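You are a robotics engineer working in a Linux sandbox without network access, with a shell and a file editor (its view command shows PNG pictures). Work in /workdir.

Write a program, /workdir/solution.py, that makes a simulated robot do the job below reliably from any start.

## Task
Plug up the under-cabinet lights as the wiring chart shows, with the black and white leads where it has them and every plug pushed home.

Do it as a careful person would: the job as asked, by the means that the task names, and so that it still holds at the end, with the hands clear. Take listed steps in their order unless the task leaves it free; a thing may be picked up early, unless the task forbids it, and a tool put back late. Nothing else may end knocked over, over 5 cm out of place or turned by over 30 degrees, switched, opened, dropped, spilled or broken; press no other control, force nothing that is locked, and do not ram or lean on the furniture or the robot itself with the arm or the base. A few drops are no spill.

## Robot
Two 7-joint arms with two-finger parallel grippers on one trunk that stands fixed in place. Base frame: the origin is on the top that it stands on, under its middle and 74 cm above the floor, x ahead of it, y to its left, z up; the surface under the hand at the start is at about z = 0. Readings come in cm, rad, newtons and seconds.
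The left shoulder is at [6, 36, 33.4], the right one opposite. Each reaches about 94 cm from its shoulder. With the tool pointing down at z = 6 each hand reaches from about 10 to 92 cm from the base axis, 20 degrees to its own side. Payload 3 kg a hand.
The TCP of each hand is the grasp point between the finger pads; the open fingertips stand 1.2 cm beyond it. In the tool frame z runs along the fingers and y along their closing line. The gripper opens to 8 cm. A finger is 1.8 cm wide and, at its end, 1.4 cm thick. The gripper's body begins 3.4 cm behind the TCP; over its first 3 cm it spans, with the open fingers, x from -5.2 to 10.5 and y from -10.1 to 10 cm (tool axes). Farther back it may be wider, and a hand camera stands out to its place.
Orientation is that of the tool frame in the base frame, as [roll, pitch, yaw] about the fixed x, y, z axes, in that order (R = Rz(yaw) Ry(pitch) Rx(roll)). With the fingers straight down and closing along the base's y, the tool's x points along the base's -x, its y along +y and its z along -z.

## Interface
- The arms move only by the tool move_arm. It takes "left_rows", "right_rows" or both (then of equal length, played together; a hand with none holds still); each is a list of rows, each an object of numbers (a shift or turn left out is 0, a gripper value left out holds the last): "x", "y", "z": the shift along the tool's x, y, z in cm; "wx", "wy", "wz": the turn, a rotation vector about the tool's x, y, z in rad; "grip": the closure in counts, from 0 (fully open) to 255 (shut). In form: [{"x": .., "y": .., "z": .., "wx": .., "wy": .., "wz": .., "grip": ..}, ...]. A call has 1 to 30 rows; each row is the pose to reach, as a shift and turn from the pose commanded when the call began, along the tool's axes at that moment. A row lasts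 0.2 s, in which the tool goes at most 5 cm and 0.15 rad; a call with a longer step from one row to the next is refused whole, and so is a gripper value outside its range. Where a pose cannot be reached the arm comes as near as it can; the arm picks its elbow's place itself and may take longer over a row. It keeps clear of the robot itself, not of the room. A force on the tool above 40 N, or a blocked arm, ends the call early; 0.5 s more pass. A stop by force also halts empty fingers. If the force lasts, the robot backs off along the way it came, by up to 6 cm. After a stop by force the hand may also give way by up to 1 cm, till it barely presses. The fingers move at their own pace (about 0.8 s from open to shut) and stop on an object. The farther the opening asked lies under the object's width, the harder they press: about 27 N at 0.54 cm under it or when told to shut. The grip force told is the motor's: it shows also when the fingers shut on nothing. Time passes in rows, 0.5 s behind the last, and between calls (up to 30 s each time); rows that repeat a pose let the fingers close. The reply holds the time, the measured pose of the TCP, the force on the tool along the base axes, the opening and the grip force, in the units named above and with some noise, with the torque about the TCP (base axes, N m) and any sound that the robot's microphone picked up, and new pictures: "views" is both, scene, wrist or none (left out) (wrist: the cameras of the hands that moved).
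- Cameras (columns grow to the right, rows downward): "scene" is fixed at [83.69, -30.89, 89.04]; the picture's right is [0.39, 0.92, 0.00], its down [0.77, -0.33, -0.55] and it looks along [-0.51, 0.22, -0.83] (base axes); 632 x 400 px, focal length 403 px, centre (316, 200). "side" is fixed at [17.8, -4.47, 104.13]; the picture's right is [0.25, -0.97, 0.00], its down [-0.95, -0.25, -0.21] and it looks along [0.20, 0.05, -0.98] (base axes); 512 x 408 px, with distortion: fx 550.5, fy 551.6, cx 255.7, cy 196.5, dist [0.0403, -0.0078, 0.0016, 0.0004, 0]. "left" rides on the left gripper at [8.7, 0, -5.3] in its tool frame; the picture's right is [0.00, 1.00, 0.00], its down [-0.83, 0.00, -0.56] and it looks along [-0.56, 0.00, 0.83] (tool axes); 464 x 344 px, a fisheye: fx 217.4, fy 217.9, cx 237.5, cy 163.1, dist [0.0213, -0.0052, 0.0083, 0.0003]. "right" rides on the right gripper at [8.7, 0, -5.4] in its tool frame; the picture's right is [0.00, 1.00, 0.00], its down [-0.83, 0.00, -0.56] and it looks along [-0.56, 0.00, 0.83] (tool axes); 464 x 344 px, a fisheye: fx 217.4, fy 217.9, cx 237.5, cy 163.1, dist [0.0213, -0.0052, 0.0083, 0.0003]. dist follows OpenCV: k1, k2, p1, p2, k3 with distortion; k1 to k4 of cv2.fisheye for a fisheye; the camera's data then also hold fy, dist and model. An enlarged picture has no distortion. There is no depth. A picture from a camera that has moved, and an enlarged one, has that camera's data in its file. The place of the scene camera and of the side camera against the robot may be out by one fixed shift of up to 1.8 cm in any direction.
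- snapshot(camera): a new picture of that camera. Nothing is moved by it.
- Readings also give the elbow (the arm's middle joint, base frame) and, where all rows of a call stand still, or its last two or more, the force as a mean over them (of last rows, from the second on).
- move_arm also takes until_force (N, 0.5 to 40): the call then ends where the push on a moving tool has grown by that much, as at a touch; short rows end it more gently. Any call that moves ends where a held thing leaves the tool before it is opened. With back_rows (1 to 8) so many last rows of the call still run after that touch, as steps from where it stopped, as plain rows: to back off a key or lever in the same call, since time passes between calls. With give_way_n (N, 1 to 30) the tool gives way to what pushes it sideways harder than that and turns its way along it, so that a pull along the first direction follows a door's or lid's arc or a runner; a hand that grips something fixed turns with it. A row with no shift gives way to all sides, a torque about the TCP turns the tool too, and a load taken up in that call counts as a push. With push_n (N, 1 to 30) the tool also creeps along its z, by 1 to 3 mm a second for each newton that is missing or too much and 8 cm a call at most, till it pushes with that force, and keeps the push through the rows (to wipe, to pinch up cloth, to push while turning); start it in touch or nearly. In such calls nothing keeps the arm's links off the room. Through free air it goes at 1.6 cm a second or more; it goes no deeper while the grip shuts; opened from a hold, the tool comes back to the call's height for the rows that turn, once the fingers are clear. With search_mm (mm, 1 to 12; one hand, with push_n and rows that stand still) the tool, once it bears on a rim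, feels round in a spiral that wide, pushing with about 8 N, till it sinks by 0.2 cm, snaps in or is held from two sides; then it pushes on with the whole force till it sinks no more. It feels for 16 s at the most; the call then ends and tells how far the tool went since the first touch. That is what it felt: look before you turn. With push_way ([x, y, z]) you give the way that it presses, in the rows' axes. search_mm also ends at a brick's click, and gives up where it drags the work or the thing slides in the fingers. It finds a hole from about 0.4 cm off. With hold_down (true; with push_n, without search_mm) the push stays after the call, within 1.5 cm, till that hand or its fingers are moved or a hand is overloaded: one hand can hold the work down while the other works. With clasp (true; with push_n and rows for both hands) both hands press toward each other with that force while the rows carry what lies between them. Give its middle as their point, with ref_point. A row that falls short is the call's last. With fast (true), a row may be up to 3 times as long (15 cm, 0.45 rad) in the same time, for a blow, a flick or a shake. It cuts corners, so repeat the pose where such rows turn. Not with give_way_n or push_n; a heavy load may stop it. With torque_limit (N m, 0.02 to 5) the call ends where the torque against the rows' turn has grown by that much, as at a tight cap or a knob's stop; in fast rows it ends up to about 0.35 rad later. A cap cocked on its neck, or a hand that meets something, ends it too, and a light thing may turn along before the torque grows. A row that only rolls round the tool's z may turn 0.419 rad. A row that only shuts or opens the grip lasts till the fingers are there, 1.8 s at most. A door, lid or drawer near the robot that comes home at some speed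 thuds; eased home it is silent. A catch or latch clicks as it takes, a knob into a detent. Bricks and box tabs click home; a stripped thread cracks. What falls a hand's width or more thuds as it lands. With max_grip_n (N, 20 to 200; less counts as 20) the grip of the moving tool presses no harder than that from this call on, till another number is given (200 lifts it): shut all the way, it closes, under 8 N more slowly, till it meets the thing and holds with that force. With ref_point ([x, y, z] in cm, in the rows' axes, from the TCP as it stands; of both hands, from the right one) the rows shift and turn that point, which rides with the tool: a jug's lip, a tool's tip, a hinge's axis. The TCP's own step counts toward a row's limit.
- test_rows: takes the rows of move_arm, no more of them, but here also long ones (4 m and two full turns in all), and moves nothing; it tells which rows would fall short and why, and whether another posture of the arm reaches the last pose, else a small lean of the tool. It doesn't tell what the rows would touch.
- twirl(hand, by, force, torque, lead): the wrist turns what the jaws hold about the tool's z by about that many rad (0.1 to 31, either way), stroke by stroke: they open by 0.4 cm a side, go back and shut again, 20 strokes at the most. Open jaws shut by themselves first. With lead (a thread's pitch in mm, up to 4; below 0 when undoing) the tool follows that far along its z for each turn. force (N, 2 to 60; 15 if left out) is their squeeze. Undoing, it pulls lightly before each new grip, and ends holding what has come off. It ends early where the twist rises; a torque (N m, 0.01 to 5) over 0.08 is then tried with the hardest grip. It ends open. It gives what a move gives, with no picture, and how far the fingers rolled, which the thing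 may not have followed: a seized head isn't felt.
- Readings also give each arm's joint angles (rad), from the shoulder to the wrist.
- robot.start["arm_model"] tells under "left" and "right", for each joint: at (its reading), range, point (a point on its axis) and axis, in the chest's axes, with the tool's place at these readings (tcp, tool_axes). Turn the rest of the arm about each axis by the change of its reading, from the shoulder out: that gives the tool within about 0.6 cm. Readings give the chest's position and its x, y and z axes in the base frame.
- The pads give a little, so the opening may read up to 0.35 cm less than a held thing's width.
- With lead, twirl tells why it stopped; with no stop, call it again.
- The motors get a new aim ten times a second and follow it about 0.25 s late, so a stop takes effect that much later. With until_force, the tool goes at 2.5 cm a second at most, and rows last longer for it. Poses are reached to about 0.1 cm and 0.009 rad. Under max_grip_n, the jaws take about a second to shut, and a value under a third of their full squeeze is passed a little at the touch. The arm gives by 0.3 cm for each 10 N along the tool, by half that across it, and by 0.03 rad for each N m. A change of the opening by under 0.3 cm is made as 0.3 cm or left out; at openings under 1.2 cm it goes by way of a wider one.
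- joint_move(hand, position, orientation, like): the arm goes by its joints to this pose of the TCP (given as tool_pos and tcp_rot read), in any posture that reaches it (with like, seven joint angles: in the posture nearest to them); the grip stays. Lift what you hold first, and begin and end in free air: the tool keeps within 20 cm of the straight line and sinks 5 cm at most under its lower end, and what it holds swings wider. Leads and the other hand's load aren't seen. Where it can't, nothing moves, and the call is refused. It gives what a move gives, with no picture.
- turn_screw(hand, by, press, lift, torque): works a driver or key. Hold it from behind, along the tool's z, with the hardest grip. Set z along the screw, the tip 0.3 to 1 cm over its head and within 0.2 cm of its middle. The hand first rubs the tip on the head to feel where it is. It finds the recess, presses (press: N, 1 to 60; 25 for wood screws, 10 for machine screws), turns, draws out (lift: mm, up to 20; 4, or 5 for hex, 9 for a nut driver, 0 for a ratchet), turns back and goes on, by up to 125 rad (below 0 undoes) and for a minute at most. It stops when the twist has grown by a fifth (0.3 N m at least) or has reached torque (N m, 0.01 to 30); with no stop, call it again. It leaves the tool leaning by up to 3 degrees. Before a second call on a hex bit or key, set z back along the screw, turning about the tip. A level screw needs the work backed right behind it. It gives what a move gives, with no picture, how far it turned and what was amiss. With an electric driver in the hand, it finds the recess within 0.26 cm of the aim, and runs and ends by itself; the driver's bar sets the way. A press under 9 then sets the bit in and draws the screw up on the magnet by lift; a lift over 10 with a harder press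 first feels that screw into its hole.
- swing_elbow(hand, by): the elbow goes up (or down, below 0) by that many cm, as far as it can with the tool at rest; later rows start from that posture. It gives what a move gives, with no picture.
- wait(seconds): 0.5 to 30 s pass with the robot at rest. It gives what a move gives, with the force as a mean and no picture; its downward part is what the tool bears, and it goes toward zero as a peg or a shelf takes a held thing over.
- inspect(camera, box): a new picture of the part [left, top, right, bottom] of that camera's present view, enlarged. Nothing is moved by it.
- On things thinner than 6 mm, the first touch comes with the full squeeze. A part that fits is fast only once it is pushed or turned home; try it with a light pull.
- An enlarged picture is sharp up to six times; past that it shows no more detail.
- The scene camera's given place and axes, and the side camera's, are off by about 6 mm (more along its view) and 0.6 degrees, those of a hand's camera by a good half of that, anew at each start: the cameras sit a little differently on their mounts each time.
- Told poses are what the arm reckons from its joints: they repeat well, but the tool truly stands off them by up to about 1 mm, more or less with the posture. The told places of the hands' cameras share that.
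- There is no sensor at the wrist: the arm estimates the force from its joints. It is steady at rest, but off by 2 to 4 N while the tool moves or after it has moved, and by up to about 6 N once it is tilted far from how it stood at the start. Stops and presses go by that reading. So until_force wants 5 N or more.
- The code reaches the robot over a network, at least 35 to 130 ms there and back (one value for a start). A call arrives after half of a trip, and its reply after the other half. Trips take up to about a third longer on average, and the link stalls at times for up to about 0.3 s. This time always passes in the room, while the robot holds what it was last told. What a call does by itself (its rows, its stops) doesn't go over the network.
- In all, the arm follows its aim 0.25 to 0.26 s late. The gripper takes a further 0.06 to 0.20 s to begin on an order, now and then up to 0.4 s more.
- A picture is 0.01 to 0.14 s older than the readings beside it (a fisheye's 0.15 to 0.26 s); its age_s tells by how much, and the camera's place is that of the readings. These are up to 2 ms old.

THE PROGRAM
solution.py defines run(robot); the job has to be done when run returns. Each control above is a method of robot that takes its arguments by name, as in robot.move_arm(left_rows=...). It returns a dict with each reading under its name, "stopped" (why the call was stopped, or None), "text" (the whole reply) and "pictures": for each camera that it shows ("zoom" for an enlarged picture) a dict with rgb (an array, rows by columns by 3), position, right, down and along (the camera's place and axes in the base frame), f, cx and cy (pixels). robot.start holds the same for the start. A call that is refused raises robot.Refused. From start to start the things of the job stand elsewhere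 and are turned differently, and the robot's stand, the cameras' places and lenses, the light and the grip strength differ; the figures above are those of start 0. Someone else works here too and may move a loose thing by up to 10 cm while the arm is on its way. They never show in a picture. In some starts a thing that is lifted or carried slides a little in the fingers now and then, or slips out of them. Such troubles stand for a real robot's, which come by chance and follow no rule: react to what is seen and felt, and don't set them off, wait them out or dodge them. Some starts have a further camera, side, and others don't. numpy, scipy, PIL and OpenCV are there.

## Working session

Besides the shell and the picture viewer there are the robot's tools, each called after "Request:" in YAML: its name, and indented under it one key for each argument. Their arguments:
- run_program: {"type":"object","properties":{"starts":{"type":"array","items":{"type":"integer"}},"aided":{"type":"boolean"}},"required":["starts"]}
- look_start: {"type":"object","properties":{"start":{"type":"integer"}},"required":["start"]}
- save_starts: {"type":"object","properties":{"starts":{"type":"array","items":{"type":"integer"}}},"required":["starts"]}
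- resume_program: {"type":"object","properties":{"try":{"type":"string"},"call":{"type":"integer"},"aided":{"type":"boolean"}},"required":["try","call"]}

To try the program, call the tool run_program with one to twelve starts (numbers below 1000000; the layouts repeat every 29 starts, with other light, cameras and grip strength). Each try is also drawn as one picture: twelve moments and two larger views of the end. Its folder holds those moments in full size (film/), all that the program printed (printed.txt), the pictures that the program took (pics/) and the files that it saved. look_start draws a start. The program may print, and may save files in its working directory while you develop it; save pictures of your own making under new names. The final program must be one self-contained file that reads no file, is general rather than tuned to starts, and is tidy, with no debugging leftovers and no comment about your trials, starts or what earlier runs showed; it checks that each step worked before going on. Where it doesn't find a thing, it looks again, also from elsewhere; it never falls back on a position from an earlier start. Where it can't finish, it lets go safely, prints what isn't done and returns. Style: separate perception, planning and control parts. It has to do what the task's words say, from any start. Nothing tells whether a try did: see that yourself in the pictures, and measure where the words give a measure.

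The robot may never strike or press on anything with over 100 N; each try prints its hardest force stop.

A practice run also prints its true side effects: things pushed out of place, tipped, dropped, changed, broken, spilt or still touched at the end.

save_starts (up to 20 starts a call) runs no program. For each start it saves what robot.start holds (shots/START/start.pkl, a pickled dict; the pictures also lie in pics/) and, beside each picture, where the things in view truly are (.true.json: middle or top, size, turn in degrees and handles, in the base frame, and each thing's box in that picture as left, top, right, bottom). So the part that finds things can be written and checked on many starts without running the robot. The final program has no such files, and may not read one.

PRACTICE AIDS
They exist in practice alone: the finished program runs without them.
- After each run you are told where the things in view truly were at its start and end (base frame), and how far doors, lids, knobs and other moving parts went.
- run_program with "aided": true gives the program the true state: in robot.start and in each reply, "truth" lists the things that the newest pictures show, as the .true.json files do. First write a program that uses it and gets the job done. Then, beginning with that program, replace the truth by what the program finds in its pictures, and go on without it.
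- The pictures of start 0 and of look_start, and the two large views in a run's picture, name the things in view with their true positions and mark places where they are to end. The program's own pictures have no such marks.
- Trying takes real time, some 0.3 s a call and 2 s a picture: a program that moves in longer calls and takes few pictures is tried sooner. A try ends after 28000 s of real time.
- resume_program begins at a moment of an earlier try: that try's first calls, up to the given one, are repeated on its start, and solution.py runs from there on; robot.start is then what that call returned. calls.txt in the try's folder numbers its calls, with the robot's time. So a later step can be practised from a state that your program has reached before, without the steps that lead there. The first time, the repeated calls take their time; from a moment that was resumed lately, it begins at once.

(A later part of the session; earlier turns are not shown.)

```bash
cd /workdir && cat src/p5_close.py src/p8_hand.py
```

```text
# ======================================================================================
# Perception: a plug and a socket from close by
# ======================================================================================

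def ring(x, radius, count=16):
    angles = np.linspace(0, 2 * np.pi, count, endpoint=False)
    return np.column_stack([np.full(count, x), radius * np.cos(angles), radius * np.sin(angles)])


def corners(x, y, z):
    return np.array(list(itertools.product(x, y, z)), float)


def plug_parts():
    """The corners of a plug's convex parts: body, strain relief, pin and the first bit of cord."""
    half, both = np.array([PLUG_HALF, PLUG_SIDE, PLUG_SIDE]), (-1, 1)
    body = np.vstack([corners(both, both, both) * (half - PLUG_CHAMFER * (1 - axis)) for axis in np.eye(3)])
    tail, tip = -PLUG_HALF - RELIEF_LENGTH, PLUG_HALF + PIN_LENGTH
    return (body, np.vstack([ring(-PLUG_HALF, RELIEF_RADII[0]), ring(tail, RELIEF_RADII[1])]),
            np.vstack([ring(PLUG_HALF, PIN_RADIUS), ring(tip, PIN_RADIUS)]),
            np.vstack([ring(tail, CORD_RADIUS), ring(tail - 1.0, CORD_RADIUS + 0.1)]))


def silhouette(view, pose, covers=()):
    """Points on the outline of a plug's body and relief, in the plug's frame, and their normals in
    the picture. `covers` are the corners of convex things that hide or adjoin the plug."""
    parts = plug_parts()
    shapes = [np.float32(view.project(solid)) for solid in [*map(pose.apply, parts), *covers]]
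    points, normals = [], []
    for part, shape in zip(parts[:2], shapes):
        others = [cv2.convexHull(other) for other in shapes if other is not shape]
        order = cv2.convexHull(shape, returnPoints=False)[:, 0]
        for first, last in zip(order, np.roll(order, -1)):
            run = shape[last] - shape[first]
            normal = unit(run[::-1] * [1.0, -1.0])
            normal *= np.sign(normal @ (shape[first] - shape.mean(0)))
            count = int(np.linalg.norm(run) / 4)
            for share in (np.arange(count) + 0.5) / count if count else ():
                beside = tuple(map(float, shape[first] + share * run + 2 * normal))
                if all(cv2.pointPolygonTest(other, beside, True) < -3 for other in others):
                    points.append(part[first] + share * (part[last] - part[first]))
                    normals.append(normal)
    return np.reshape(points, (-1, 3)), np.reshape(normals, (-1, 2))


def fit_plug(view, shades, guess, spread, starts, reach, covers=()):
    """A plug's pose near a guess, or None. The plug is paler than the table, and black or white as
    `shades` allows. `spread` and `starts` are shifts and turns in the plug's frame; `reach` is how
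    far from the guess, in cm, it is looked for."""
    pose = guess.stepped

    def whole_outline(change):
        points, normals = silhouette(view, pose(change), covers)
        return view.project(pose(change).apply(points)), normals

    light = np.log(blur(view.rgb, 1.2) + 8.0)
    images = [light[..., 0] - light[..., 2] + {"black": 0.5, "white": -0.5}[shade] * light.mean(-1)
              for shade in shades]
    scale = view.focal / view.camera.local(guess.position)[2]
    start = best_start(images, whole_outline, starts, int(reach * scale), 0.06)
    for reaches in ((8, 6), (4, 4)):
        points, normals = silhouette(view, pose(start[0]), covers)
        if len(points) < 15:
            return None
        change, on_edge = fit_outline(images, lambda trial: (view.project(pose(trial).apply(points)), normals),
                                      np.zeros(6), spread, reaches, 0.025, start)
        start = change, np.zeros(2)
    sides = [on_edge[normals @ way > 0.7] for way in heading_pairs(view, pose(change))]
    seen = on_edge.mean() > 0.6 and all(side.mean() > 0.25 for side in sides if len(side))
    return pose(change) if seen else None


def heading_pairs(view, pose):
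    """The ways in a picture along and across a plug, each both ways."""
    along = unit(np.diff(view.project(pose.apply([[0.0, 0.0, 0.0], [1.0, 0.0, 0.0]])), axis=0)[0])
    across = along[::-1] * [1.0, -1.0]
    return along, -along, across, -across


def find_resting_plug(view, plug):
    yaws = np.outer(np.linspace(-0.3, 0.3, 7), [0.0, 0.0, 0.0, 0.0, 0.0, 1.0])
    return fit_plug(view, [plug.colour], plug.pose, [1.5, 1.5, 0.08, 0.08, 0.05, 0.3], yaws, 1.2)


def find_held_plug(view, colour, guess, gap):
    """The pose in the tool frame of a plug between the pads, from a picture in that frame."""
    pads = [corners((-FINGER_HALF_WIDTH, FINGER_HALF_WIDTH), side * (gap / 2 + np.array([-0.05, FINGER_THICKNESS])),
                    (-0.7, FINGER_TIP)) for side in (-1, 1)]
    pitches = np.outer(np.linspace(-0.3, 0.3, 9), [0.0, 0.0, 0.0, 0.0, 1.0, 0.0])
    return fit_plug(view, {colour, "black"}, guess, [0.4, 0.05, 0.25, 0.02, 0.15, 0.02], pitches, 0.7, pads)


def find_socket(view, mouth, axes):
    """The ray to the middle of a socket's dark hole near this place, or None."""
    rim = ring(0.0, SOCKET_RADIUS, 32)

    def outline(change):
        pixels = view.project(Pose(mouth, axes).apply(change[2] * rim + [0.0, change[0], change[1]]))
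        tangents = np.roll(pixels, 1, 0) - np.roll(pixels, -1, 0)
        normals = unit(tangents[:, ::-1] * [1.0, -1.0])
        return pixels, normals * np.sign(np.sum(normals * (pixels - pixels.mean(0))))

    images, guess = [log_grey(view.rgb)], np.array([0.0, 0.0, 1.0])
    reach = int(0.7 * view.focal / view.camera.local(mouth)[2])
    change, on_edge = fit_outline(images, outline, guess, [0.5, 0.5, 0.05], (5, 4, 4), 0.015,
                                  best_start(images, outline, [guess], reach, 0.05))
    found = mouth + axes @ [0.0, change[0], change[1]]
    return (view.camera.position, unit(found - view.camera.position)) if on_edge.mean() > 0.65 else None


def meeting_point(rays, guess, spread):
    """The point that best fits these rays (origin, way) and a guess with this spread."""
    weights = [np.diag(1 / np.square(spread))] + [(np.eye(3) - np.outer(way, way)) / 0.025 ** 2 for _, way in rays]
    places = [guess] + [origin for origin, _ in rays]
    return np.linalg.solve(sum(weights), sum(weight @ place for weight, place in zip(weights, places)))


# ======================================================================================
# Control: one hand
# ======================================================================================

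class Mishap(Exception):
    """A step didn't go as planned."""


def closure(gap):
    return int(round(255 * (1 - gap / FULL_GAP)))


class Hand:
    def __init__(self, robot, side):
        self.robot, self.side, self.taken_at = robot, side, None
        self.note(robot.start)
        self.lens = robot.start["pictures"][side]
        axes = np.column_stack([self.lens[name] for name in ("right", "down", "along")])
        camera = Pose(np.array(self.lens["position"]), Rotation.from_matrix(axes).as_matrix())
        self.mount = self.pose.inverse().then(camera)
        self.shoulder = np.array(robot.start["arm_model"][side]["point"][0]) + robot.start["chest position"]

    def note(self, reply):
        self.pose = Pose(np.array(reply[f"{self.side}_tool_pos"], float),
                         Rotation.from_euler("xyz", reply[f"{self.side}_tcp_rot"]).as_matrix())
        self.gap = reply[f"{self.side}_finger_gap"]
        return reply

    def play(self, rows, **options):
        try:
            return self.note(self.robot.move_arm(**{f"{self.side}_rows": rows}, **options))
        except self.robot.Refused as refusal:
            raise Mishap(f"a move was refused ({refusal})") from refusal

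    def move(self, target, stride=4.0, gap=None, guard=None, settle=False):
        """Go straight to a pose. With a guard, stop at a push of so many newtons. Gives the reply."""
        for _ in range(4):
            poses = route(self.pose, target, self.shoulder, stride)
            rows = [dict(zip(("x", "y", "z", "wx", "wy", "wz"), self.pose.step_to(pose).tolist()))
                    for pose in (poses + 3 * settle * poses[-1:])[:30]]
            if gap is not None:
                rows[0]["grip"] = closure(gap)
            reply = self.play(rows, **({"until_force": guard} if guard else {}))
            if reply["stopped"] or len(poses) <= 30:
                break
        return reply

    def reach(self, target, **options):
        """Like move, but the hand has to get there."""
        for _ in range(2):
            stopped = self.move(target, **options)["stopped"]
            miss = np.linalg.norm(self.pose.position - within_reach(target, self.shoulder).position)
            if miss < (0.25 if stopped else 0.6):
                return
            if stopped:
                raise Mishap(stopped)
        raise Mishap("the hand fell short")

    def rise_to(self, height, **options):
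        if self.pose.position[2] < height - 0.3:
            self.move(self.pose.at_height(height), **options)

    def grip(self, gap):
        self.play([{"grip": closure(gap)}, {}])

    def take(self, thing, width):
        """Shut the fingers on a thing of this width."""
        self.grip(0.0)
        self.taken_at = self.pose
        self.check_hold(thing, width)

    def check_hold(self, thing, width):
        if abs(self.gap - width) > 0.2:
            raise Mishap(f"the fingers don't hold the {thing}: they are {self.gap:.2f} cm apart")

    def push(self, way):
        """Push the held plug along a direction, feeling for the hole. Gives the reply."""
        return self.play([{}, {}], push_n=28.0, search_mm=6.0, push_way=(way @ self.pose.axes).tolist())

    def release(self):
        self.grip(max(self.gap, 2.2))
        self.taken_at = None
        self.rise_to(self.pose.position[2] + 3.0, stride=1.0)
        self.rise_to(TRAVEL_HEIGHT)

    def aim_camera(self, eye, tilt, gap=FULL_GAP):
        """Put the camera at a place, looking ahead by this angle from straight down."""
        slant = np.arccos(self.mount.axes[2, 2])
        axes = turned(0.0, slant - tilt) @ TOOL_DOWN
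        self.reach(Pose(eye - axes @ self.mount.position, axes), gap=gap, settle=True)

    def look(self, points):
        """An enlarged picture that shows these points."""
        camera, lens = self.pose.then(self.mount), self.lens
        seen = camera.local(points)
        angle = np.arctan2(np.linalg.norm(seen[:, :2], axis=1), seen[:, 2])
        bent = angle * np.polyval([*lens["dist"][::-1], 1.0], angle ** 2)
        pixels = unit(seen[:, :2]) * bent[:, None] * [lens["f"], lens["fy"]] + [lens["cx"], lens["cy"]]
        size = np.array(lens["rgb"].shape[1::-1])
        low = np.clip(pixels.min(0), 0, size - 40)
        box = np.r_[low, np.clip(pixels.max(0), low + 40, size)].astype(int).tolist()
        zoom = self.robot.inspect(camera=self.side, box=box)["pictures"]["zoom"]
        return View(zoom["rgb"], camera, zoom["f"], np.array([zoom["cx"], zoom["cy"]]) - 0.5)

    def look_round(self, point, radius):
        camera = self.pose.then(self.mount)
        way = unit(point - camera.position)
        across = unit(np.cross(way, camera.axes[:, 0]))
        spokes = np.array([across, np.cross(way, across)])
        return self.look(point + radius * np.vstack([spokes, -spokes]))
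```

```bash
cd /workdir && cat src/p9_job.py
```

```text
# ======================================================================================
# Control: the job
# ======================================================================================

def snapped(reply):
    return "snap" in str(reply.get("heard"))


class Job:
    def __init__(self, robot):
        self.hands = {side: Hand(robot, side) for side in ("left", "right")}
        self.shoulders = {side: hand.shoulder for side, hand in self.hands.items()}
        self.hand, self.rail, self.wiring = None, None, []
        self.seated, self.leads, self.failed = {}, [], []

    def park(self, hand):
        hand.rise_to(TRAVEL_HEIGHT + 5.0)
        hand.reach(Pose(np.array([36.0, 52.0 * np.sign(hand.shoulder[1]), 38.0]), TOOL_DOWN))

    def use(self, side):
        """Work with this hand from now on, the other one being out of the way."""
        if self.hand not in (None, self.hands[side]):
            self.park(self.hand)
        self.hand = self.hands[side]
        return self.hand

    # ----- Getting to know the place -----

    def prepare(self):
        for hand in self.hands.values():
            hand.rise_to(38.0)
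        for hand in self.hands.values():
            self.park(hand)
        for side in self.hands:
            self.calibrate(self.use(side))
        self.rail = self.look_for_rail()
        self.wiring = self.look_for_chart(self.hand)

    def calibrate(self, hand):
        for eye in FINGER_VIEWPOINTS:
            hand.aim_camera(np.array(eye) * [1, np.sign(hand.shoulder[1]), 1], 0.1, gap=2.0)
            hand.grip(2.0)
            mount = find_mount(hand.look_round(hand.pose.apply([0.0, 0.0, 0.2]), 2.9).placed(hand.mount), hand.gap)
            if mount:
                hand.mount = mount
                return
        raise Mishap(f"the {hand.side} camera doesn't show the fingers")

    def look_for_rail(self):
        for eye in RAIL_VIEWPOINTS:
            holes = []
            for side, hand in self.hands.items():
                mirror = np.array([1, np.sign(hand.shoulder[1]), 1])
                self.use(side).aim_camera(eye * mirror, 0.73)
                holes += [find_holes(hand.look_round([eye[0] + 26.0, y, SOCKET_Z] * mirror, 15.0)) for y in (13.0, 37.0)]
            rail = find_rail(np.vstack(holes))
            if rail:
                return rail
        raise Mishap("the rail with the sockets wasn't found")

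    def look_for_chart(self, hand):
        outline = corners(CHART_WIRES[:, 0] + [-2.0, 2.0], (-3.0, CHART_WIRES[1, 1] + 1.0), [0.0])
        for eye in map(np.array, CHART_VIEWPOINTS):
            ahead = np.array([66.0, 1.5 * eye[1], 16.0])
            hand.aim_camera(eye, np.arctan2(ahead[0] - eye[0], eye[2] - ahead[2]) + 0.12)
            wide = hand.look_round(ahead, 28.0)
            for sheet in itertools.islice(find_sheets(wide, CHART_LEANS[0]), 3):
                wiring = read_chart(hand.look(sheet.apply(outline)))
                if wiring:
                    return wiring
        raise Mishap("the wiring chart couldn't be read")

    def survey(self, eye):
        """Look at the whole table from one place, and find the leads."""
        self.hand.aim_camera(np.array(eye), np.arctan2(35.5 - eye[0], eye[2]))
        views = [self.hand.look([[11.0, y, 0.0], [53.0, y, 0.0], [32.0, y - 21.0, 0.0], [32.0, y + 21.0, 0.0]])
                 for y in (-40.0, 0.0, 40.0)]
        table = TableMap(views, np.array([8.0, -64.0]), np.array([54.0, 64.0]), 0.1)
        self.leads = [lead for colour in sorted({wire.colour for wire in self.wiring})
                      for lead in find_leads(table, [wire for wire in self.wiring if wire.colour == colour],
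                                             self.rail, self.seated, self.leads)]
        return Scene(table, self.rail, self.leads)

    # ----- Handling plugs -----

    def locate(self, hand, plug, tool):
        """Look at a plug from close above, with the hand turned like this pose. Gives its pose or None."""
        yaw = Pose(tool.position, tool.axes @ TOOL_DOWN).yaw
        hand.reach(Pose(plug.pose.position, turned(yaw) @ TOOL_DOWN).at_height(TRAVEL_HEIGHT), gap=2.3, settle=True)
        return find_resting_plug(hand.look_round(plug.pose.position, 3.8), plug)

    def grasp_plug(self, hand, grasp, expected, found):
        """Take a plug that was expected at one pose and found at another. Gives its pose in the tool frame."""
        level = Pose(found.position, turned(found.yaw)).at_height(max(found.position[2], expected.position[2]))
        tool = level.then(expected.inverse()).then(grasp.tool)
        hand.reach(tool.at_height(TRAVEL_HEIGHT - 2.0), gap=grasp.gap, settle=True)
        hand.reach(tool, stride=0.5, guard=6.0, settle=True)
        hand.take("plug", HELD_GAP)
        held = hand.pose.inverse().then(found)
        return Pose(held.position * [1, 0, 1], TOOL_DOWN @ turned(0.0, np.arcsin(held.axes[2, 0])))

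    def grasp_cord(self, hand, grasp, shift):
        tool = grasp.tool.shifted(shift * [1, 1, 0])
        hand.reach(tool.at_height(TRAVEL_HEIGHT), gap=grasp.gap, settle=True)
        hand.move(tool.shifted(-0.15 * UP), stride=0.5, guard=5.0)
        if hand.pose.position[2] > tool.position[2] + 0.5:
            raise Mishap("the hand met something above the cord")
        hand.take("cord", HELD_CORD_GAP)

    def drag(self, hand, step):
        """Draw a plug aside. One that was missed from close by before is drawn by its cord unseen."""
        expected, found = step.plug.pose, self.locate(hand, step.plug, step.grasp.tool)
        if found is None and not (step.grasp.along and any(old.plug.distance(expected) < 1.5 for old in self.failed)):
            raise Mishap("the plug isn't where it lay")
        if step.grasp.along:
            self.grasp_cord(hand, step.grasp, (found or expected).position - expected.position)
        else:
            self.grasp_plug(hand, step.grasp, expected, found)
        hand.reach(hand.pose.shifted(DRAG_HEIGHT * UP))
        hand.reach(step.aside.at_height(hand.pose.position[2]), stride=0.5, guard=7.0)
        hand.move(hand.pose.shifted(-0.8 * DRAG_HEIGHT * UP), guard=6.0)
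        hand.release()

    def fetch(self, hand, step, scene):
        """Pick a plug up, from under a cord if need be, and push it home."""
        found = self.locate(hand, step.plug, step.grasp.tool)
        if found is None:
            raise Mishap("the plug isn't where it lay")
        held = self.grasp_plug(hand, step.grasp, step.plug.pose, found)
        if scene.pinned(step.plug):
            hand.reach(hand.pose.shifted(0.3 * UP - 3.0 * heading(found.yaw)), stride=0.5, guard=8.0)
        hand.reach(hand.pose.at_height(CARRY_HEIGHT), stride=0.5, guard=8.0)
        seat = self.insert(hand, step.plug.colour, step.socket, held, scene.fixed)
        step.plug.pose, step.plug.socket, step.plug.doubt = seat, step.socket, 0.0
        self.seated[step.socket] = step.plug

    def insert(self, hand, colour, socket, held, tops):
        """Bring the held plug to a socket, watching both on the way, and push it home. Gives its seat."""
        axes, mouth = self.rail.pose.axes, self.rail.mouth(socket)
        roll, rays = plan_roll(self.rail.seat(socket), held, tops), []

        def tool(out, above=0.0):
            """The tool's pose with the pin's tip so far out of the socket and above it."""
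            middle = mouth + axes @ [-out - PIN_LENGTH - PLUG_HALF, 0.0, above]
            return Pose(middle, axes @ rotation([roll, 0.0, 0.0])).then(held.inverse())

        for out, above in ((8.0, 2.8), (1.8, 0.0)):
            hand.reach(tool(out, above), stride=0.5, guard=8.0, settle=True)
            hand.check_hold("plug", HELD_GAP)
            view = hand.look_round(hand.pose.apply(held.position), 2.8)
            held = find_held_plug(view.placed(hand.mount), colour, held, hand.gap) or held
            rays += filter(None, [find_socket(view, mouth, axes)])
            mouth = meeting_point(rays, self.rail.mouth(socket), [0.35, 0.5, 0.15])
        hand.reach(tool(0.6), stride=0.5, guard=6.0, settle=True)
        if not (snapped(hand.move(tool(-0.5), stride=0.15, guard=6.0)) or snapped(hand.push(axes[:, 0]))):
            raise Mishap("the plug didn't snap home")
        hand.release()
        return Pose(mouth - PLUG_HALF * axes[:, 0], axes)

    def let_go(self, hand):
        """Put whatever the hand holds back where it was taken, and come clear."""
        if hand.taken_at and hand.gap > HELD_CORD_GAP - 0.2:
            if hand.pose.position[2] > hand.taken_at.position[2] + 2 * DRAG_HEIGHT:
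                room = min(-6.0 - self.rail.pose.local(hand.pose.position)[0], 0.0)
                hand.move(hand.pose.shifted(room * self.rail.pose.axes[:, 0]), stride=0.5)
                hand.move(hand.taken_at.at_height(CARRY_HEIGHT), stride=0.5, guard=8.0)
            hand.move(hand.pose.at_height(hand.taken_at.position[2] + 0.1), stride=0.5, guard=6.0)
        hand.release()

    # ----- Checking -----

    def check_socket(self, socket):
        """Look at a socket and note whether a plug is home in it. One that stands out is pushed in."""
        colour = next(wire.colour for wire in self.wiring if socket in wire.sockets)
        plug = self.seated.pop(socket, None) or Plug(colour, self.rail.seat(socket), socket)
        side = min(self.hands, key=lambda side: np.linalg.norm(self.shoulders[side] - plug.pose.position))
        hand, axes = self.use(side), plug.pose.axes
        for yaw in (0.0, 0.4, -0.4):
            found = self.locate(hand, plug, Pose(plug.pose.position, axes @ turned(yaw) @ TOOL_DOWN))
            if found is None:
                continue
            if plug.pose.local(found.position)[0] > -0.35:
                self.seated[socket] = plug
                return
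            foot = plug.pose.shifted(-PLUG_SIDE * UP)
            self.grasp_plug(hand, Grasp(side, tool_on(foot, 0.4, 0.47, 0.0, 0.0), 2.3), plug.pose, found)
            hand.push(axes[:, 0])
            hand.release()

    def check_sockets(self, sockets):
        for socket in sorted(sockets):
            try:
                self.check_socket(socket)
            except Mishap as mishap:
                print(f"{SOCKETS[socket]} couldn't be checked: {mishap}")
                self.hand.release()

    # ----- The whole -----

    def attempt(self, step, scene):
        hand = self.use(step.grasp.side)
        try:
            if step.aside:
                self.drag(hand, step)
            else:
                self.fetch(hand, step, scene)
        except Mishap as mishap:
            print(f"The plug for {SOCKETS[step.socket]} needs another try: {mishap}")
            self.failed.append(step)
            at_socket = hand.taken_at and self.rail.pose.local(hand.pose.position)[0] > -3.5
            self.let_go(hand)
            self.check_sockets([step.socket] if at_socket else [])

    def work(self):
        """Do one step after each look at the table. When none is left, check every socket."""
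        idle = 0
        for _ in range(MOST_STEPS):
            step = None
            if len(self.seated) < len(SOCKETS):
                scene = self.survey(TABLE_VIEWPOINTS[idle % len(TABLE_VIEWPOINTS)])
                pairs = assign_sockets(scene.leads, self.wiring, self.rail, self.seated)
                step = next_step(scene, pairs, self.shoulders, self.failed)
            if step:
                self.attempt(step, scene)
                continue
            self.check_sockets(range(len(SOCKETS)))
            idle += 1
            if len(self.seated) == len(SOCKETS) or idle > 2 * len(TABLE_VIEWPOINTS):
                return

    def finish(self):
        for hand in self.hands.values():
            try:
                if hand.taken_at:
                    self.let_go(hand)
                self.park(hand)
            except Mishap as mishap:
                print(f"The {hand.side} hand didn't get to its rest: {mishap}")
        missing = [name for socket, name in enumerate(SOCKETS) if socket not in self.seated]
        print("Not plugged: " + ", ".join(missing) if missing else "Every plug is home.")


def run(robot):
    job = Job(robot)
    try:
        job.prepare()
        job.work()
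    except (Mishap, robot.Refused) as trouble:
        print(f"Stopped: {trouble}")
    finally:
        job.finish()
```

```bash
cd /workdir && cat src/p7_plan.py
```

```text
# ======================================================================================
# Planning: the arm's reach
# ======================================================================================

def wrist_distance(tool, shoulder):
    x, y, z = tool.local(shoulder)
    return np.hypot(z + WRIST_BACK, np.hypot(x, y) - WRIST_ASIDE)


def reachable(tool, shoulder):
    twist = Pose(tool.position, tool.axes @ TOOL_DOWN).yaw - bearing(tool.position - shoulder)
    return WRIST_RANGE[0] + 0.5 < wrist_distance(tool, shoulder) < WRIST_RANGE[1] and abs(twist) < 2.5


def within_reach(tool, shoulder):
    """A pose of the tool, leaned and, if that isn't enough, moved away from a shoulder too near."""
    outward = unit((tool.position - shoulder) * [1.0, 1.0, 0.0])
    for _ in range(80):
        if wrist_distance(tool, shoulder) >= WRIST_RANGE[0]:
            break
        if -tool.axes[:, 2] @ outward < 0.38:
            tool = Pose(tool.position, rotation(0.02 * np.cross(UP, outward)) @ tool.axes)
        else:
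            tool = tool.shifted(0.3 * outward)
    return tool


def route(start, target, shoulder, stride):
    """Poses along the straight way to a target, kept within reach and each one row from the last."""
    def between(first, last):
        change = first.step_to(last)
        count = int(max(np.linalg.norm(change[:3]) / stride, np.linalg.norm(change[3:]) / 0.13)) + 1
        return [first.stepped(change * index / count) for index in range(1, count + 1)]

    stops = [start] + [within_reach(pose, shoulder) for pose in between(start, target)]
    return [pose for first, last in zip(stops, stops[1:]) for pose in between(first, last)]


# ======================================================================================
# Planning: what is in the way
# ======================================================================================

def hand_boxes(gap):
    """The hand with a margin, as boxes in the tool frame: least x, most x, half width, bottom."""
    fingers = gap / 2 + FINGER_THICKNESS
    return np.array([[-1.1, 1.1, fingers + 0.2, FINGER_TIP], [-1.3, 1.3, fingers + 1.3, -0.6],
                     [-2.3, 2.3, 10.4, -3.1], [-5.7, -2.6, 2.5, -4.1], [6.5, 11.0, 1.8, -4.4]])


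def near(points, place, radius):
    return points[np.sum((points[:, :2] - place[:2]) ** 2, 1) < radius ** 2]


def clash(tool, gap, tops):
    """How deep the worst of these points lies in the hand, or in its way as it comes down."""
    x, y, z = tool.local(near(tops, tool.position, 13.0)).T[:, :, None]
    least, most, half, bottom = hand_boxes(gap).T
    return np.max(np.minimum(np.minimum(x - least, most - x), np.minimum(half - np.abs(y), bottom - z)), initial=0.0)


def ease(share):
    share = np.clip(share, 0.0, 1.0)
    return share * share * (3 - 2 * share)


class Scene:
    """The tops of everything on the table, as clouds of points."""

    def __init__(self, table, rail, leads):
        self.rail, self.leads, self.eye = rail, leads, table.view.camera.position
        self.mates = {plug: mate for lead in leads for plug, mate in (lead.plugs, lead.plugs[::-1])}
        self.cords = {}
        for lead in leads:
            cord = self.raised_cord(lead)
            self.cords.update(zip(lead.plugs, (cord, cord[::-1])))
        along = np.arange(-SOCKET_ALONG[-1] - 5.0, 5.5, 0.5)
        profile = [(-0.8, BOARD_TOP), *((x, DEVICE_TOP) for x in np.arange(-0.2, 3.0, 0.5)),
                   *((x, KNOB_TOP) for x in np.arange(3.3, 8.0, 0.5))]
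        self.fixed = np.vstack([rail.pose.apply(corners([x], along, [top - SOCKET_Z])) for x, top in profile]
                               + [self.clutter(table)])

    def raised_cord(self, lead):
        """A cord's middle line: it rises to its plugs, and over other plugs that it crosses."""
        run = 0.5 * np.arange(len(lead.cord))
        heights = [CORD_RADIUS + (plug.pose.position[2] - CORD_RADIUS) * ease(1 - way / span)
                   for plug, way in zip(lead.plugs, (run, run[::-1]))
                   for span in [5.0 if plug.socket is None else 15.0]]
        for plug in self.mates:
            within = np.all(np.abs(plug.pose.local(lead.cord)[:, :2]) < [PLUG_HALF + 0.8, PLUG_SIDE - 0.1], axis=1)
            if within.any() and plug.socket is None and plug not in lead.plugs:
                apart = np.abs(run[:, None] - run[within]).min(1)
                heights.append(CORD_RADIUS + 2 * PLUG_SIDE * ease(1 - apart / 7.0))
        share = (np.max(heights, 0) - CORD_RADIUS) / (self.eye[2] - CORD_RADIUS)
        return lead.cord + share[:, None] * (self.eye - lead.cord)

    def clutter(self, table):
        """Things that are no leads. A broad one is taken to be tall, a narrow one to be low."""
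        leads = np.zeros(table.thing.shape, np.uint8)
        for plug, cord in self.cords.items():
            body = plug.pose.apply([[-PLUG_HALF, 0.0, 0.0], [PLUG_HALF + 0.3, 0.0, 0.0]])
            for line, width in ((cord, 1.0), (body, 2.6)):
                cv2.polylines(leads, [np.int32(np.round(table.view.project(line)))], False, 1, int(width / table.cell))
        strange = cv2.morphologyEx(np.uint8(table.thing > 0.6) & (1 - leads), cv2.MORPH_OPEN, disc(0.7 / table.cell))
        broad = cv2.morphologyEx(np.uint8(table.bulky), cv2.MORPH_OPEN, disc(5.5 / table.cell))
        broad = cv2.dilate(broad, disc(2.5 / table.cell)) & (strange | table.bulky)
        tops = []
        for mask, height in ((strange, LOW_THING), (broad, TALL_THING)):
            feet = table.view.on_plane(np.argwhere(mask[::3, ::3])[:, ::-1] * 3, 0 * UP)
            standing = (table.at(mask, feet + 0.5 * height * UP, 1.0) > 0.5) & ~self.rail.covers(feet)
            tops.append(feet[standing] + height * UP)
        return np.vstack(tops)

    def tops(self, plug, free=4.0):
        """All but this plug and so many cm of its cord."""
        lid = corners(np.linspace(-PLUG_HALF, PLUG_HALF, 8), (-PLUG_SIDE, 0, PLUG_SIDE), [PLUG_SIDE])
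        cords = [self.cords[lead.plugs[0]] for lead in self.leads if plug not in lead.plugs]
        return np.vstack([self.fixed, *(other.pose.apply(lid) for other in self.mates if other is not plug),
                          np.vstack([*cords, self.cords[plug][int(2 * free):]]) + CORD_RADIUS * UP])

    def pinned(self, plug):
        """Whether another cord lies across a plug's front."""
        return any(np.all(np.abs(plug.pose.local(cord)[:, :2] - [2.0, 0.0]) < [1.1, 0.8], axis=1).any()
                   for other, cord in self.cords.items() if other not in (plug, self.mates[plug]))

    def buried(self, plug, socket):
        """About how many loose plugs the cord would come to lie over, were this plug in its socket."""
        seat, cord = self.rail.seat(socket), self.cords[plug]
        share = np.linspace(0.0, 1.0, 12)[:, None]
        start, bend, end = seat.position, seat.apply([-9.0, 0.0, 0.0]), cord[len(cord) // 2]
        lane = ((1 - share) ** 2 * start + 2 * share * (1 - share) * bend + share ** 2 * end)[:9, :2]
        return sum(ease(2 - np.linalg.norm(lane - other.pose.position[:2], axis=1).min() / 2.5)
                   for other in self.mates if other is not plug and other.socket is None)


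# ======================================================================================
# Planning: where to take hold, and which plug goes next
# ======================================================================================

@dataclass
class Grasp:
    """Which hand takes hold, where, and how far open it comes; how far the tool is pitched for it,
    how far the hand would reach into other things, and a cost that sums these up. A hold on a cord
    lies `along` it from the plug, and may be turned against it by `skew`."""
    side: str
    tool: Pose
    gap: float
    pitch: float = 0.0
    clash: float = 0.0
    cost: float = 0.0
    along: float = 0.0
    skew: float = 0.0


@dataclass
class Step:
    """Take a plug and bring it to its socket; or take it, by its body or its cord, and draw the
    hand to `aside`, where the plug is easier to take."""
    plug: Plug
    socket: int
    grasp: Grasp
    cost: float
    aside: Pose = None


def tool_on(foot, back, clear, roll, pitch):
    """The tool over a thing that rests at this pose: `back` behind its origin, with the middle of
    the fingers' ends `clear` above it or as low as their corners allow."""
    axes = foot.axes @ rotation([roll, 0.0, 0.0]) @ rotation([0.0, pitch, 0.0])
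    height = max(clear, 0.08 + FINGER_HALF_WIDTH * abs(pitch) + 2.5 * abs(roll))
    return Pose(foot.apply([-back, 0.0, height + 0.4]) + (FINGER_TIP - 0.4) * axes[:, 2], axes @ TOOL_DOWN)


def least_pitch(foot, shoulder):
    """The least pitch at which the arm reaches a thing that rests at this pose, or None."""
    return next((pitch for pitch in (0.0, 0.12, -0.12, 0.22, -0.22, 0.35, -0.35, 0.45, -0.45)
                 if reachable(tool_on(foot, 0.4, 0.4, 0.0, pitch), shoulder)), None)


def plan_grasp(pose, tops, side, shoulder):
    """The best hold on a plug that lies at this pose, or None. Fingers that stay high pass over
    flat cords, and a roll of the hand lifts one end of the palm."""
    foot = Pose(pose.position - PLUG_SIDE * UP, turned(pose.yaw))
    pitch, tops, best = least_pitch(foot, shoulder), near(tops, pose.position, 14.0), None
    if pitch is None:
        return None
    stances = [(0.25, 0.0), *((0.47, roll) for roll in (0.0, 0.09, -0.09, 0.16, -0.16))]
    for (clear, roll), gap, back in itertools.product(stances, (2.3, 1.9), (0.2, 0.55, -0.2)):
        cost = abs(back - 0.2) + 0.5 * (clear - 0.25) + 4 * abs(roll) + 0.3 * (2.3 - gap) + 2 * abs(pitch)
        if best is None or cost < best.cost:
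            tool = tool_on(foot, back, clear, roll, pitch)
            depth = clash(tool, gap, tops)
            if best is None or cost + 10 * depth < best.cost:
                best = Grasp(side, tool, gap, pitch, depth, cost + 10 * depth)
    return best


def plan_fetch(pose, seat, tops, shoulders):
    """The best hold by which a hand can bring a plug from this pose to a seat, or None."""
    grasps = []
    for side, shoulder in shoulders.items():
        grasp = plan_grasp(pose, tops, side, shoulder)
        if grasp and abs(grasp.pitch) < 0.3 and reachable(seat.then(pose.inverse()).then(grasp.tool), shoulder):
            grasp.cost += 0.01 * (np.linalg.norm((pose.position + seat.position) / 2 - shoulder) - 50.0)
            grasps.append(grasp)
    return min(grasps, key=lambda grasp: grasp.cost, default=None)


def plan_roll(seat, held, tops):
    """The roll about the pin at which the hand is clearest of things while it pushes a plug home."""
    def cost(roll):
        tools = [seat.stepped([x, 0.0, 0.0, roll, 0.0, 0.0]).then(held.inverse()) for x in (-2.2, -1.0)]
        return max(clash(tool, 2.0, tops) for tool in tools) + abs(roll)

    return min((0.0, 0.08, -0.08, 0.16, -0.16), key=cost)


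def assign_sockets(leads, wiring, rail, taken):
    """Each loose plug with its socket, so that the plugs travel least in all."""
    def travel(plugs, sockets):
        return sum(np.sum((plug.pose.position - rail.mouth(socket)) ** 2) for plug, socket in zip(plugs, sockets))

    pairs = []
    for lead in leads:
        for plug, mate in (lead.plugs, lead.plugs[::-1]):
            pairs += [(plug, sum(wire.sockets) - mate.socket) for wire in wiring
                      if plug.socket is None and mate.socket in wire.sockets]
    for colour in ("black", "white"):
        free = [lead for lead in leads if lead.colour == colour and all(plug.socket is None for plug in lead.plugs)]
        wires = [wire for wire in wiring if wire.colour == colour and not set(wire.sockets) & set(taken)]
        ways = [[min(wire.sockets, wire.sockets[::-1], key=lambda sockets: travel(lead.plugs, sockets))
                 for wire in wires] for lead in free]
        costs = np.reshape([[travel(lead.plugs, way) for way in row] for lead, row in zip(free, ways)],
                           (len(free), len(wires)))
        for row, column in zip(*linear_sum_assignment(costs)):
            pairs += zip(free[row].plugs, ways[row][column])
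    return [(plug, socket) for plug, socket in pairs if socket not in taken]


def failures(grasp, failed):
    """The cost of taking hold where holds have failed before."""
    return 3.0 * sum(np.linalg.norm(grasp.tool.position - step.grasp.tool.position) < 1.5 for step in failed)


def cord_grasps(scene, plug, side, shoulder):
    """Holds on the part of a plug's cord that lies on the table."""
    cord = scene.cords[plug]
    for index in np.nonzero(cord[4:min(30, len(cord) - 2):2, 2] < 0.9)[0] * 2 + 4:
        tops = near(scene.tops(plug, index / 2 + 3.5), cord[index], 14.0)
        for flip, skew in itertools.product((0.0, np.pi), (0.0, 0.45, -0.45, 0.8, -0.8)):
            foot = Pose(cord[index] * [1, 1, 0], turned(bearing(cord[index - 2] - cord[index + 2]) + flip + skew))
            pitch, gap = least_pitch(foot, shoulder), 1.6 + 2 * FINGER_HALF_WIDTH * np.tan(abs(skew))
            if pitch is not None:
                tool = tool_on(foot, 0.0, 0.0, 0.0, pitch)
                depth = clash(tool, gap, tops)
                cost = 10 * depth + 2 * abs(pitch) + 2 * skew ** 2 + 0.04 * index
                yield Grasp(side, tool, gap, pitch, depth, cost, index / 2, skew)


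def drag_grasps(scene, plug, shoulders, failed):
    """The best few holds to move a plug by."""
    grasps = []
    for side, shoulder in shoulders.items():
        ways = [plug.pose.stepped([0.0, 0.0, 0.0, 0.0, 0.0, flip]) for flip in (0.0, np.pi)]
        grasps += filter(None, (plan_grasp(pose, scene.tops(plug), side, shoulder) for pose in ways))
        grasps += cord_grasps(scene, plug, side, shoulder)
    for grasp in grasps:
        grasp.cost += failures(grasp, failed) + 0.01 * (np.linalg.norm(grasp.tool.position - shoulders[grasp.side]) - 45)
    return sorted(grasps, key=lambda grasp: grasp.cost)[:3]


def dragged(pose, grasp, end):
    """Where a plug may come to lie when the hand that holds it goes to `end`: it follows rigidly
    or, on its cord, a little less far, or it trails behind."""
    start = Pose(grasp.tool.position, turned(-grasp.skew) @ grasp.tool.axes)
    rigid = end.then(start.inverse()).then(pose)
    if not grasp.along:
        return [rigid]
    place, tether = pose.position[:2], np.linalg.norm((pose.position - start.position)[:2])
    for hand in np.linspace(start.position[:2], end.position[:2], 10):
        way = unit(place - hand)
        place = hand + way * min(tether, np.linalg.norm(place - hand))
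    return [rigid.shifted(unit(start.position - end.position)), Pose(np.r_[place, PLUG_SIDE], turned(bearing(way)))]


def plan_drag(scene, plug, socket, shoulders, failed):
    """The best way to draw a plug to where it can be fetched from, or None."""
    seat, mate, tops, best = scene.rail.seat(socket), scene.mates[plug], scene.tops(plug, CORD_LENGTH - 6.0), None
    for grasp in drag_grasps(scene, plug, shoulders, failed):
        tool, askew = grasp.tool, wrap(plug.pose.yaw + grasp.skew - seat.yaw)
        pull = bearing(tool.position - plug.pose.position) if grasp.along else seat.yaw
        veers = np.linspace(-1.4, 1.4, 9) if grasp.along else np.linspace(-np.pi, np.pi, 10, endpoint=False)
        for reach, veer, turn in itertools.product((5.0, 8.0, 11.0, 14.0), veers, (0.0, -np.clip(askew, -1.2, 1.2))):
            aside = Pose(tool.position + reach * heading(pull + veer), turned(turn) @ tool.axes)
            cost = 0.5 + grasp.cost + 0.04 * reach + 0.1 * abs(veer) + 0.3 * abs(askew + turn)
            taut = np.linalg.norm(aside.position - mate.pose.position) > CORD_LENGTH - grasp.along - 6.0
            if (taut and mate.socket is not None) or (best and cost > best.cost):
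                continue
            way = route(tool.shifted(DRAG_HEIGHT * UP), aside.shifted(DRAG_HEIGHT * UP), shoulders[grasp.side], 2.0)
            cost += max(20 * clash(pose, 0.6, scene.fixed) + clash(pose, 0.6, tops) for pose in way)
            cost += np.linalg.norm((way[-1].position - aside.position)[:2])
            for lying in dragged(plug.pose, grasp, aside):
                if best is None or cost < best.cost:
                    fetch = plan_fetch(lying, seat, tops, shoulders)
                    cost += 0.4 * min(fetch.cost if fetch else 10.0, 10.0)
            if best is None or cost < best.cost:
                best = Step(plug, socket, grasp, cost, aside)
    return best


def next_step(scene, pairs, shoulders, failed):
    """What to do next, or None. Best is a plug that is easy to take and whose cord will bury no
    other; a plug that is hard to take is drawn free. `failed` are the steps that went wrong."""
    steps, hard = [], []
    for plug, socket in pairs:
        grasp = plan_fetch(plug.pose, scene.rail.seat(socket), scene.tops(plug), shoulders)
        trouble = failures(grasp, failed) + 3 * (grasp.clash > 0.25) if grasp else np.inf
        if trouble > 0:
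            hard.append((plug, socket))
        if grasp:
            travel = np.linalg.norm(plug.pose.position - scene.rail.mouth(socket))
            cost = (0.5 * grasp.cost + 3 * grasp.clash + trouble + 2 * scene.buried(plug, socket) + 0.02 * travel
                    + 0.5 * scene.pinned(plug) - 0.7 * (scene.mates[plug].socket is not None)
                    + 0.5 * sum(step.socket == socket for step in failed))
            steps.append(Step(plug, socket, grasp, cost))
    if not any(step.cost < 1.0 for step in steps):
        steps += filter(None, (plan_drag(scene, plug, socket, shoulders, failed) for plug, socket in hard))
    return min((step for step in steps if step.cost < 16.0), key=lambda step: step.cost, default=None)
```

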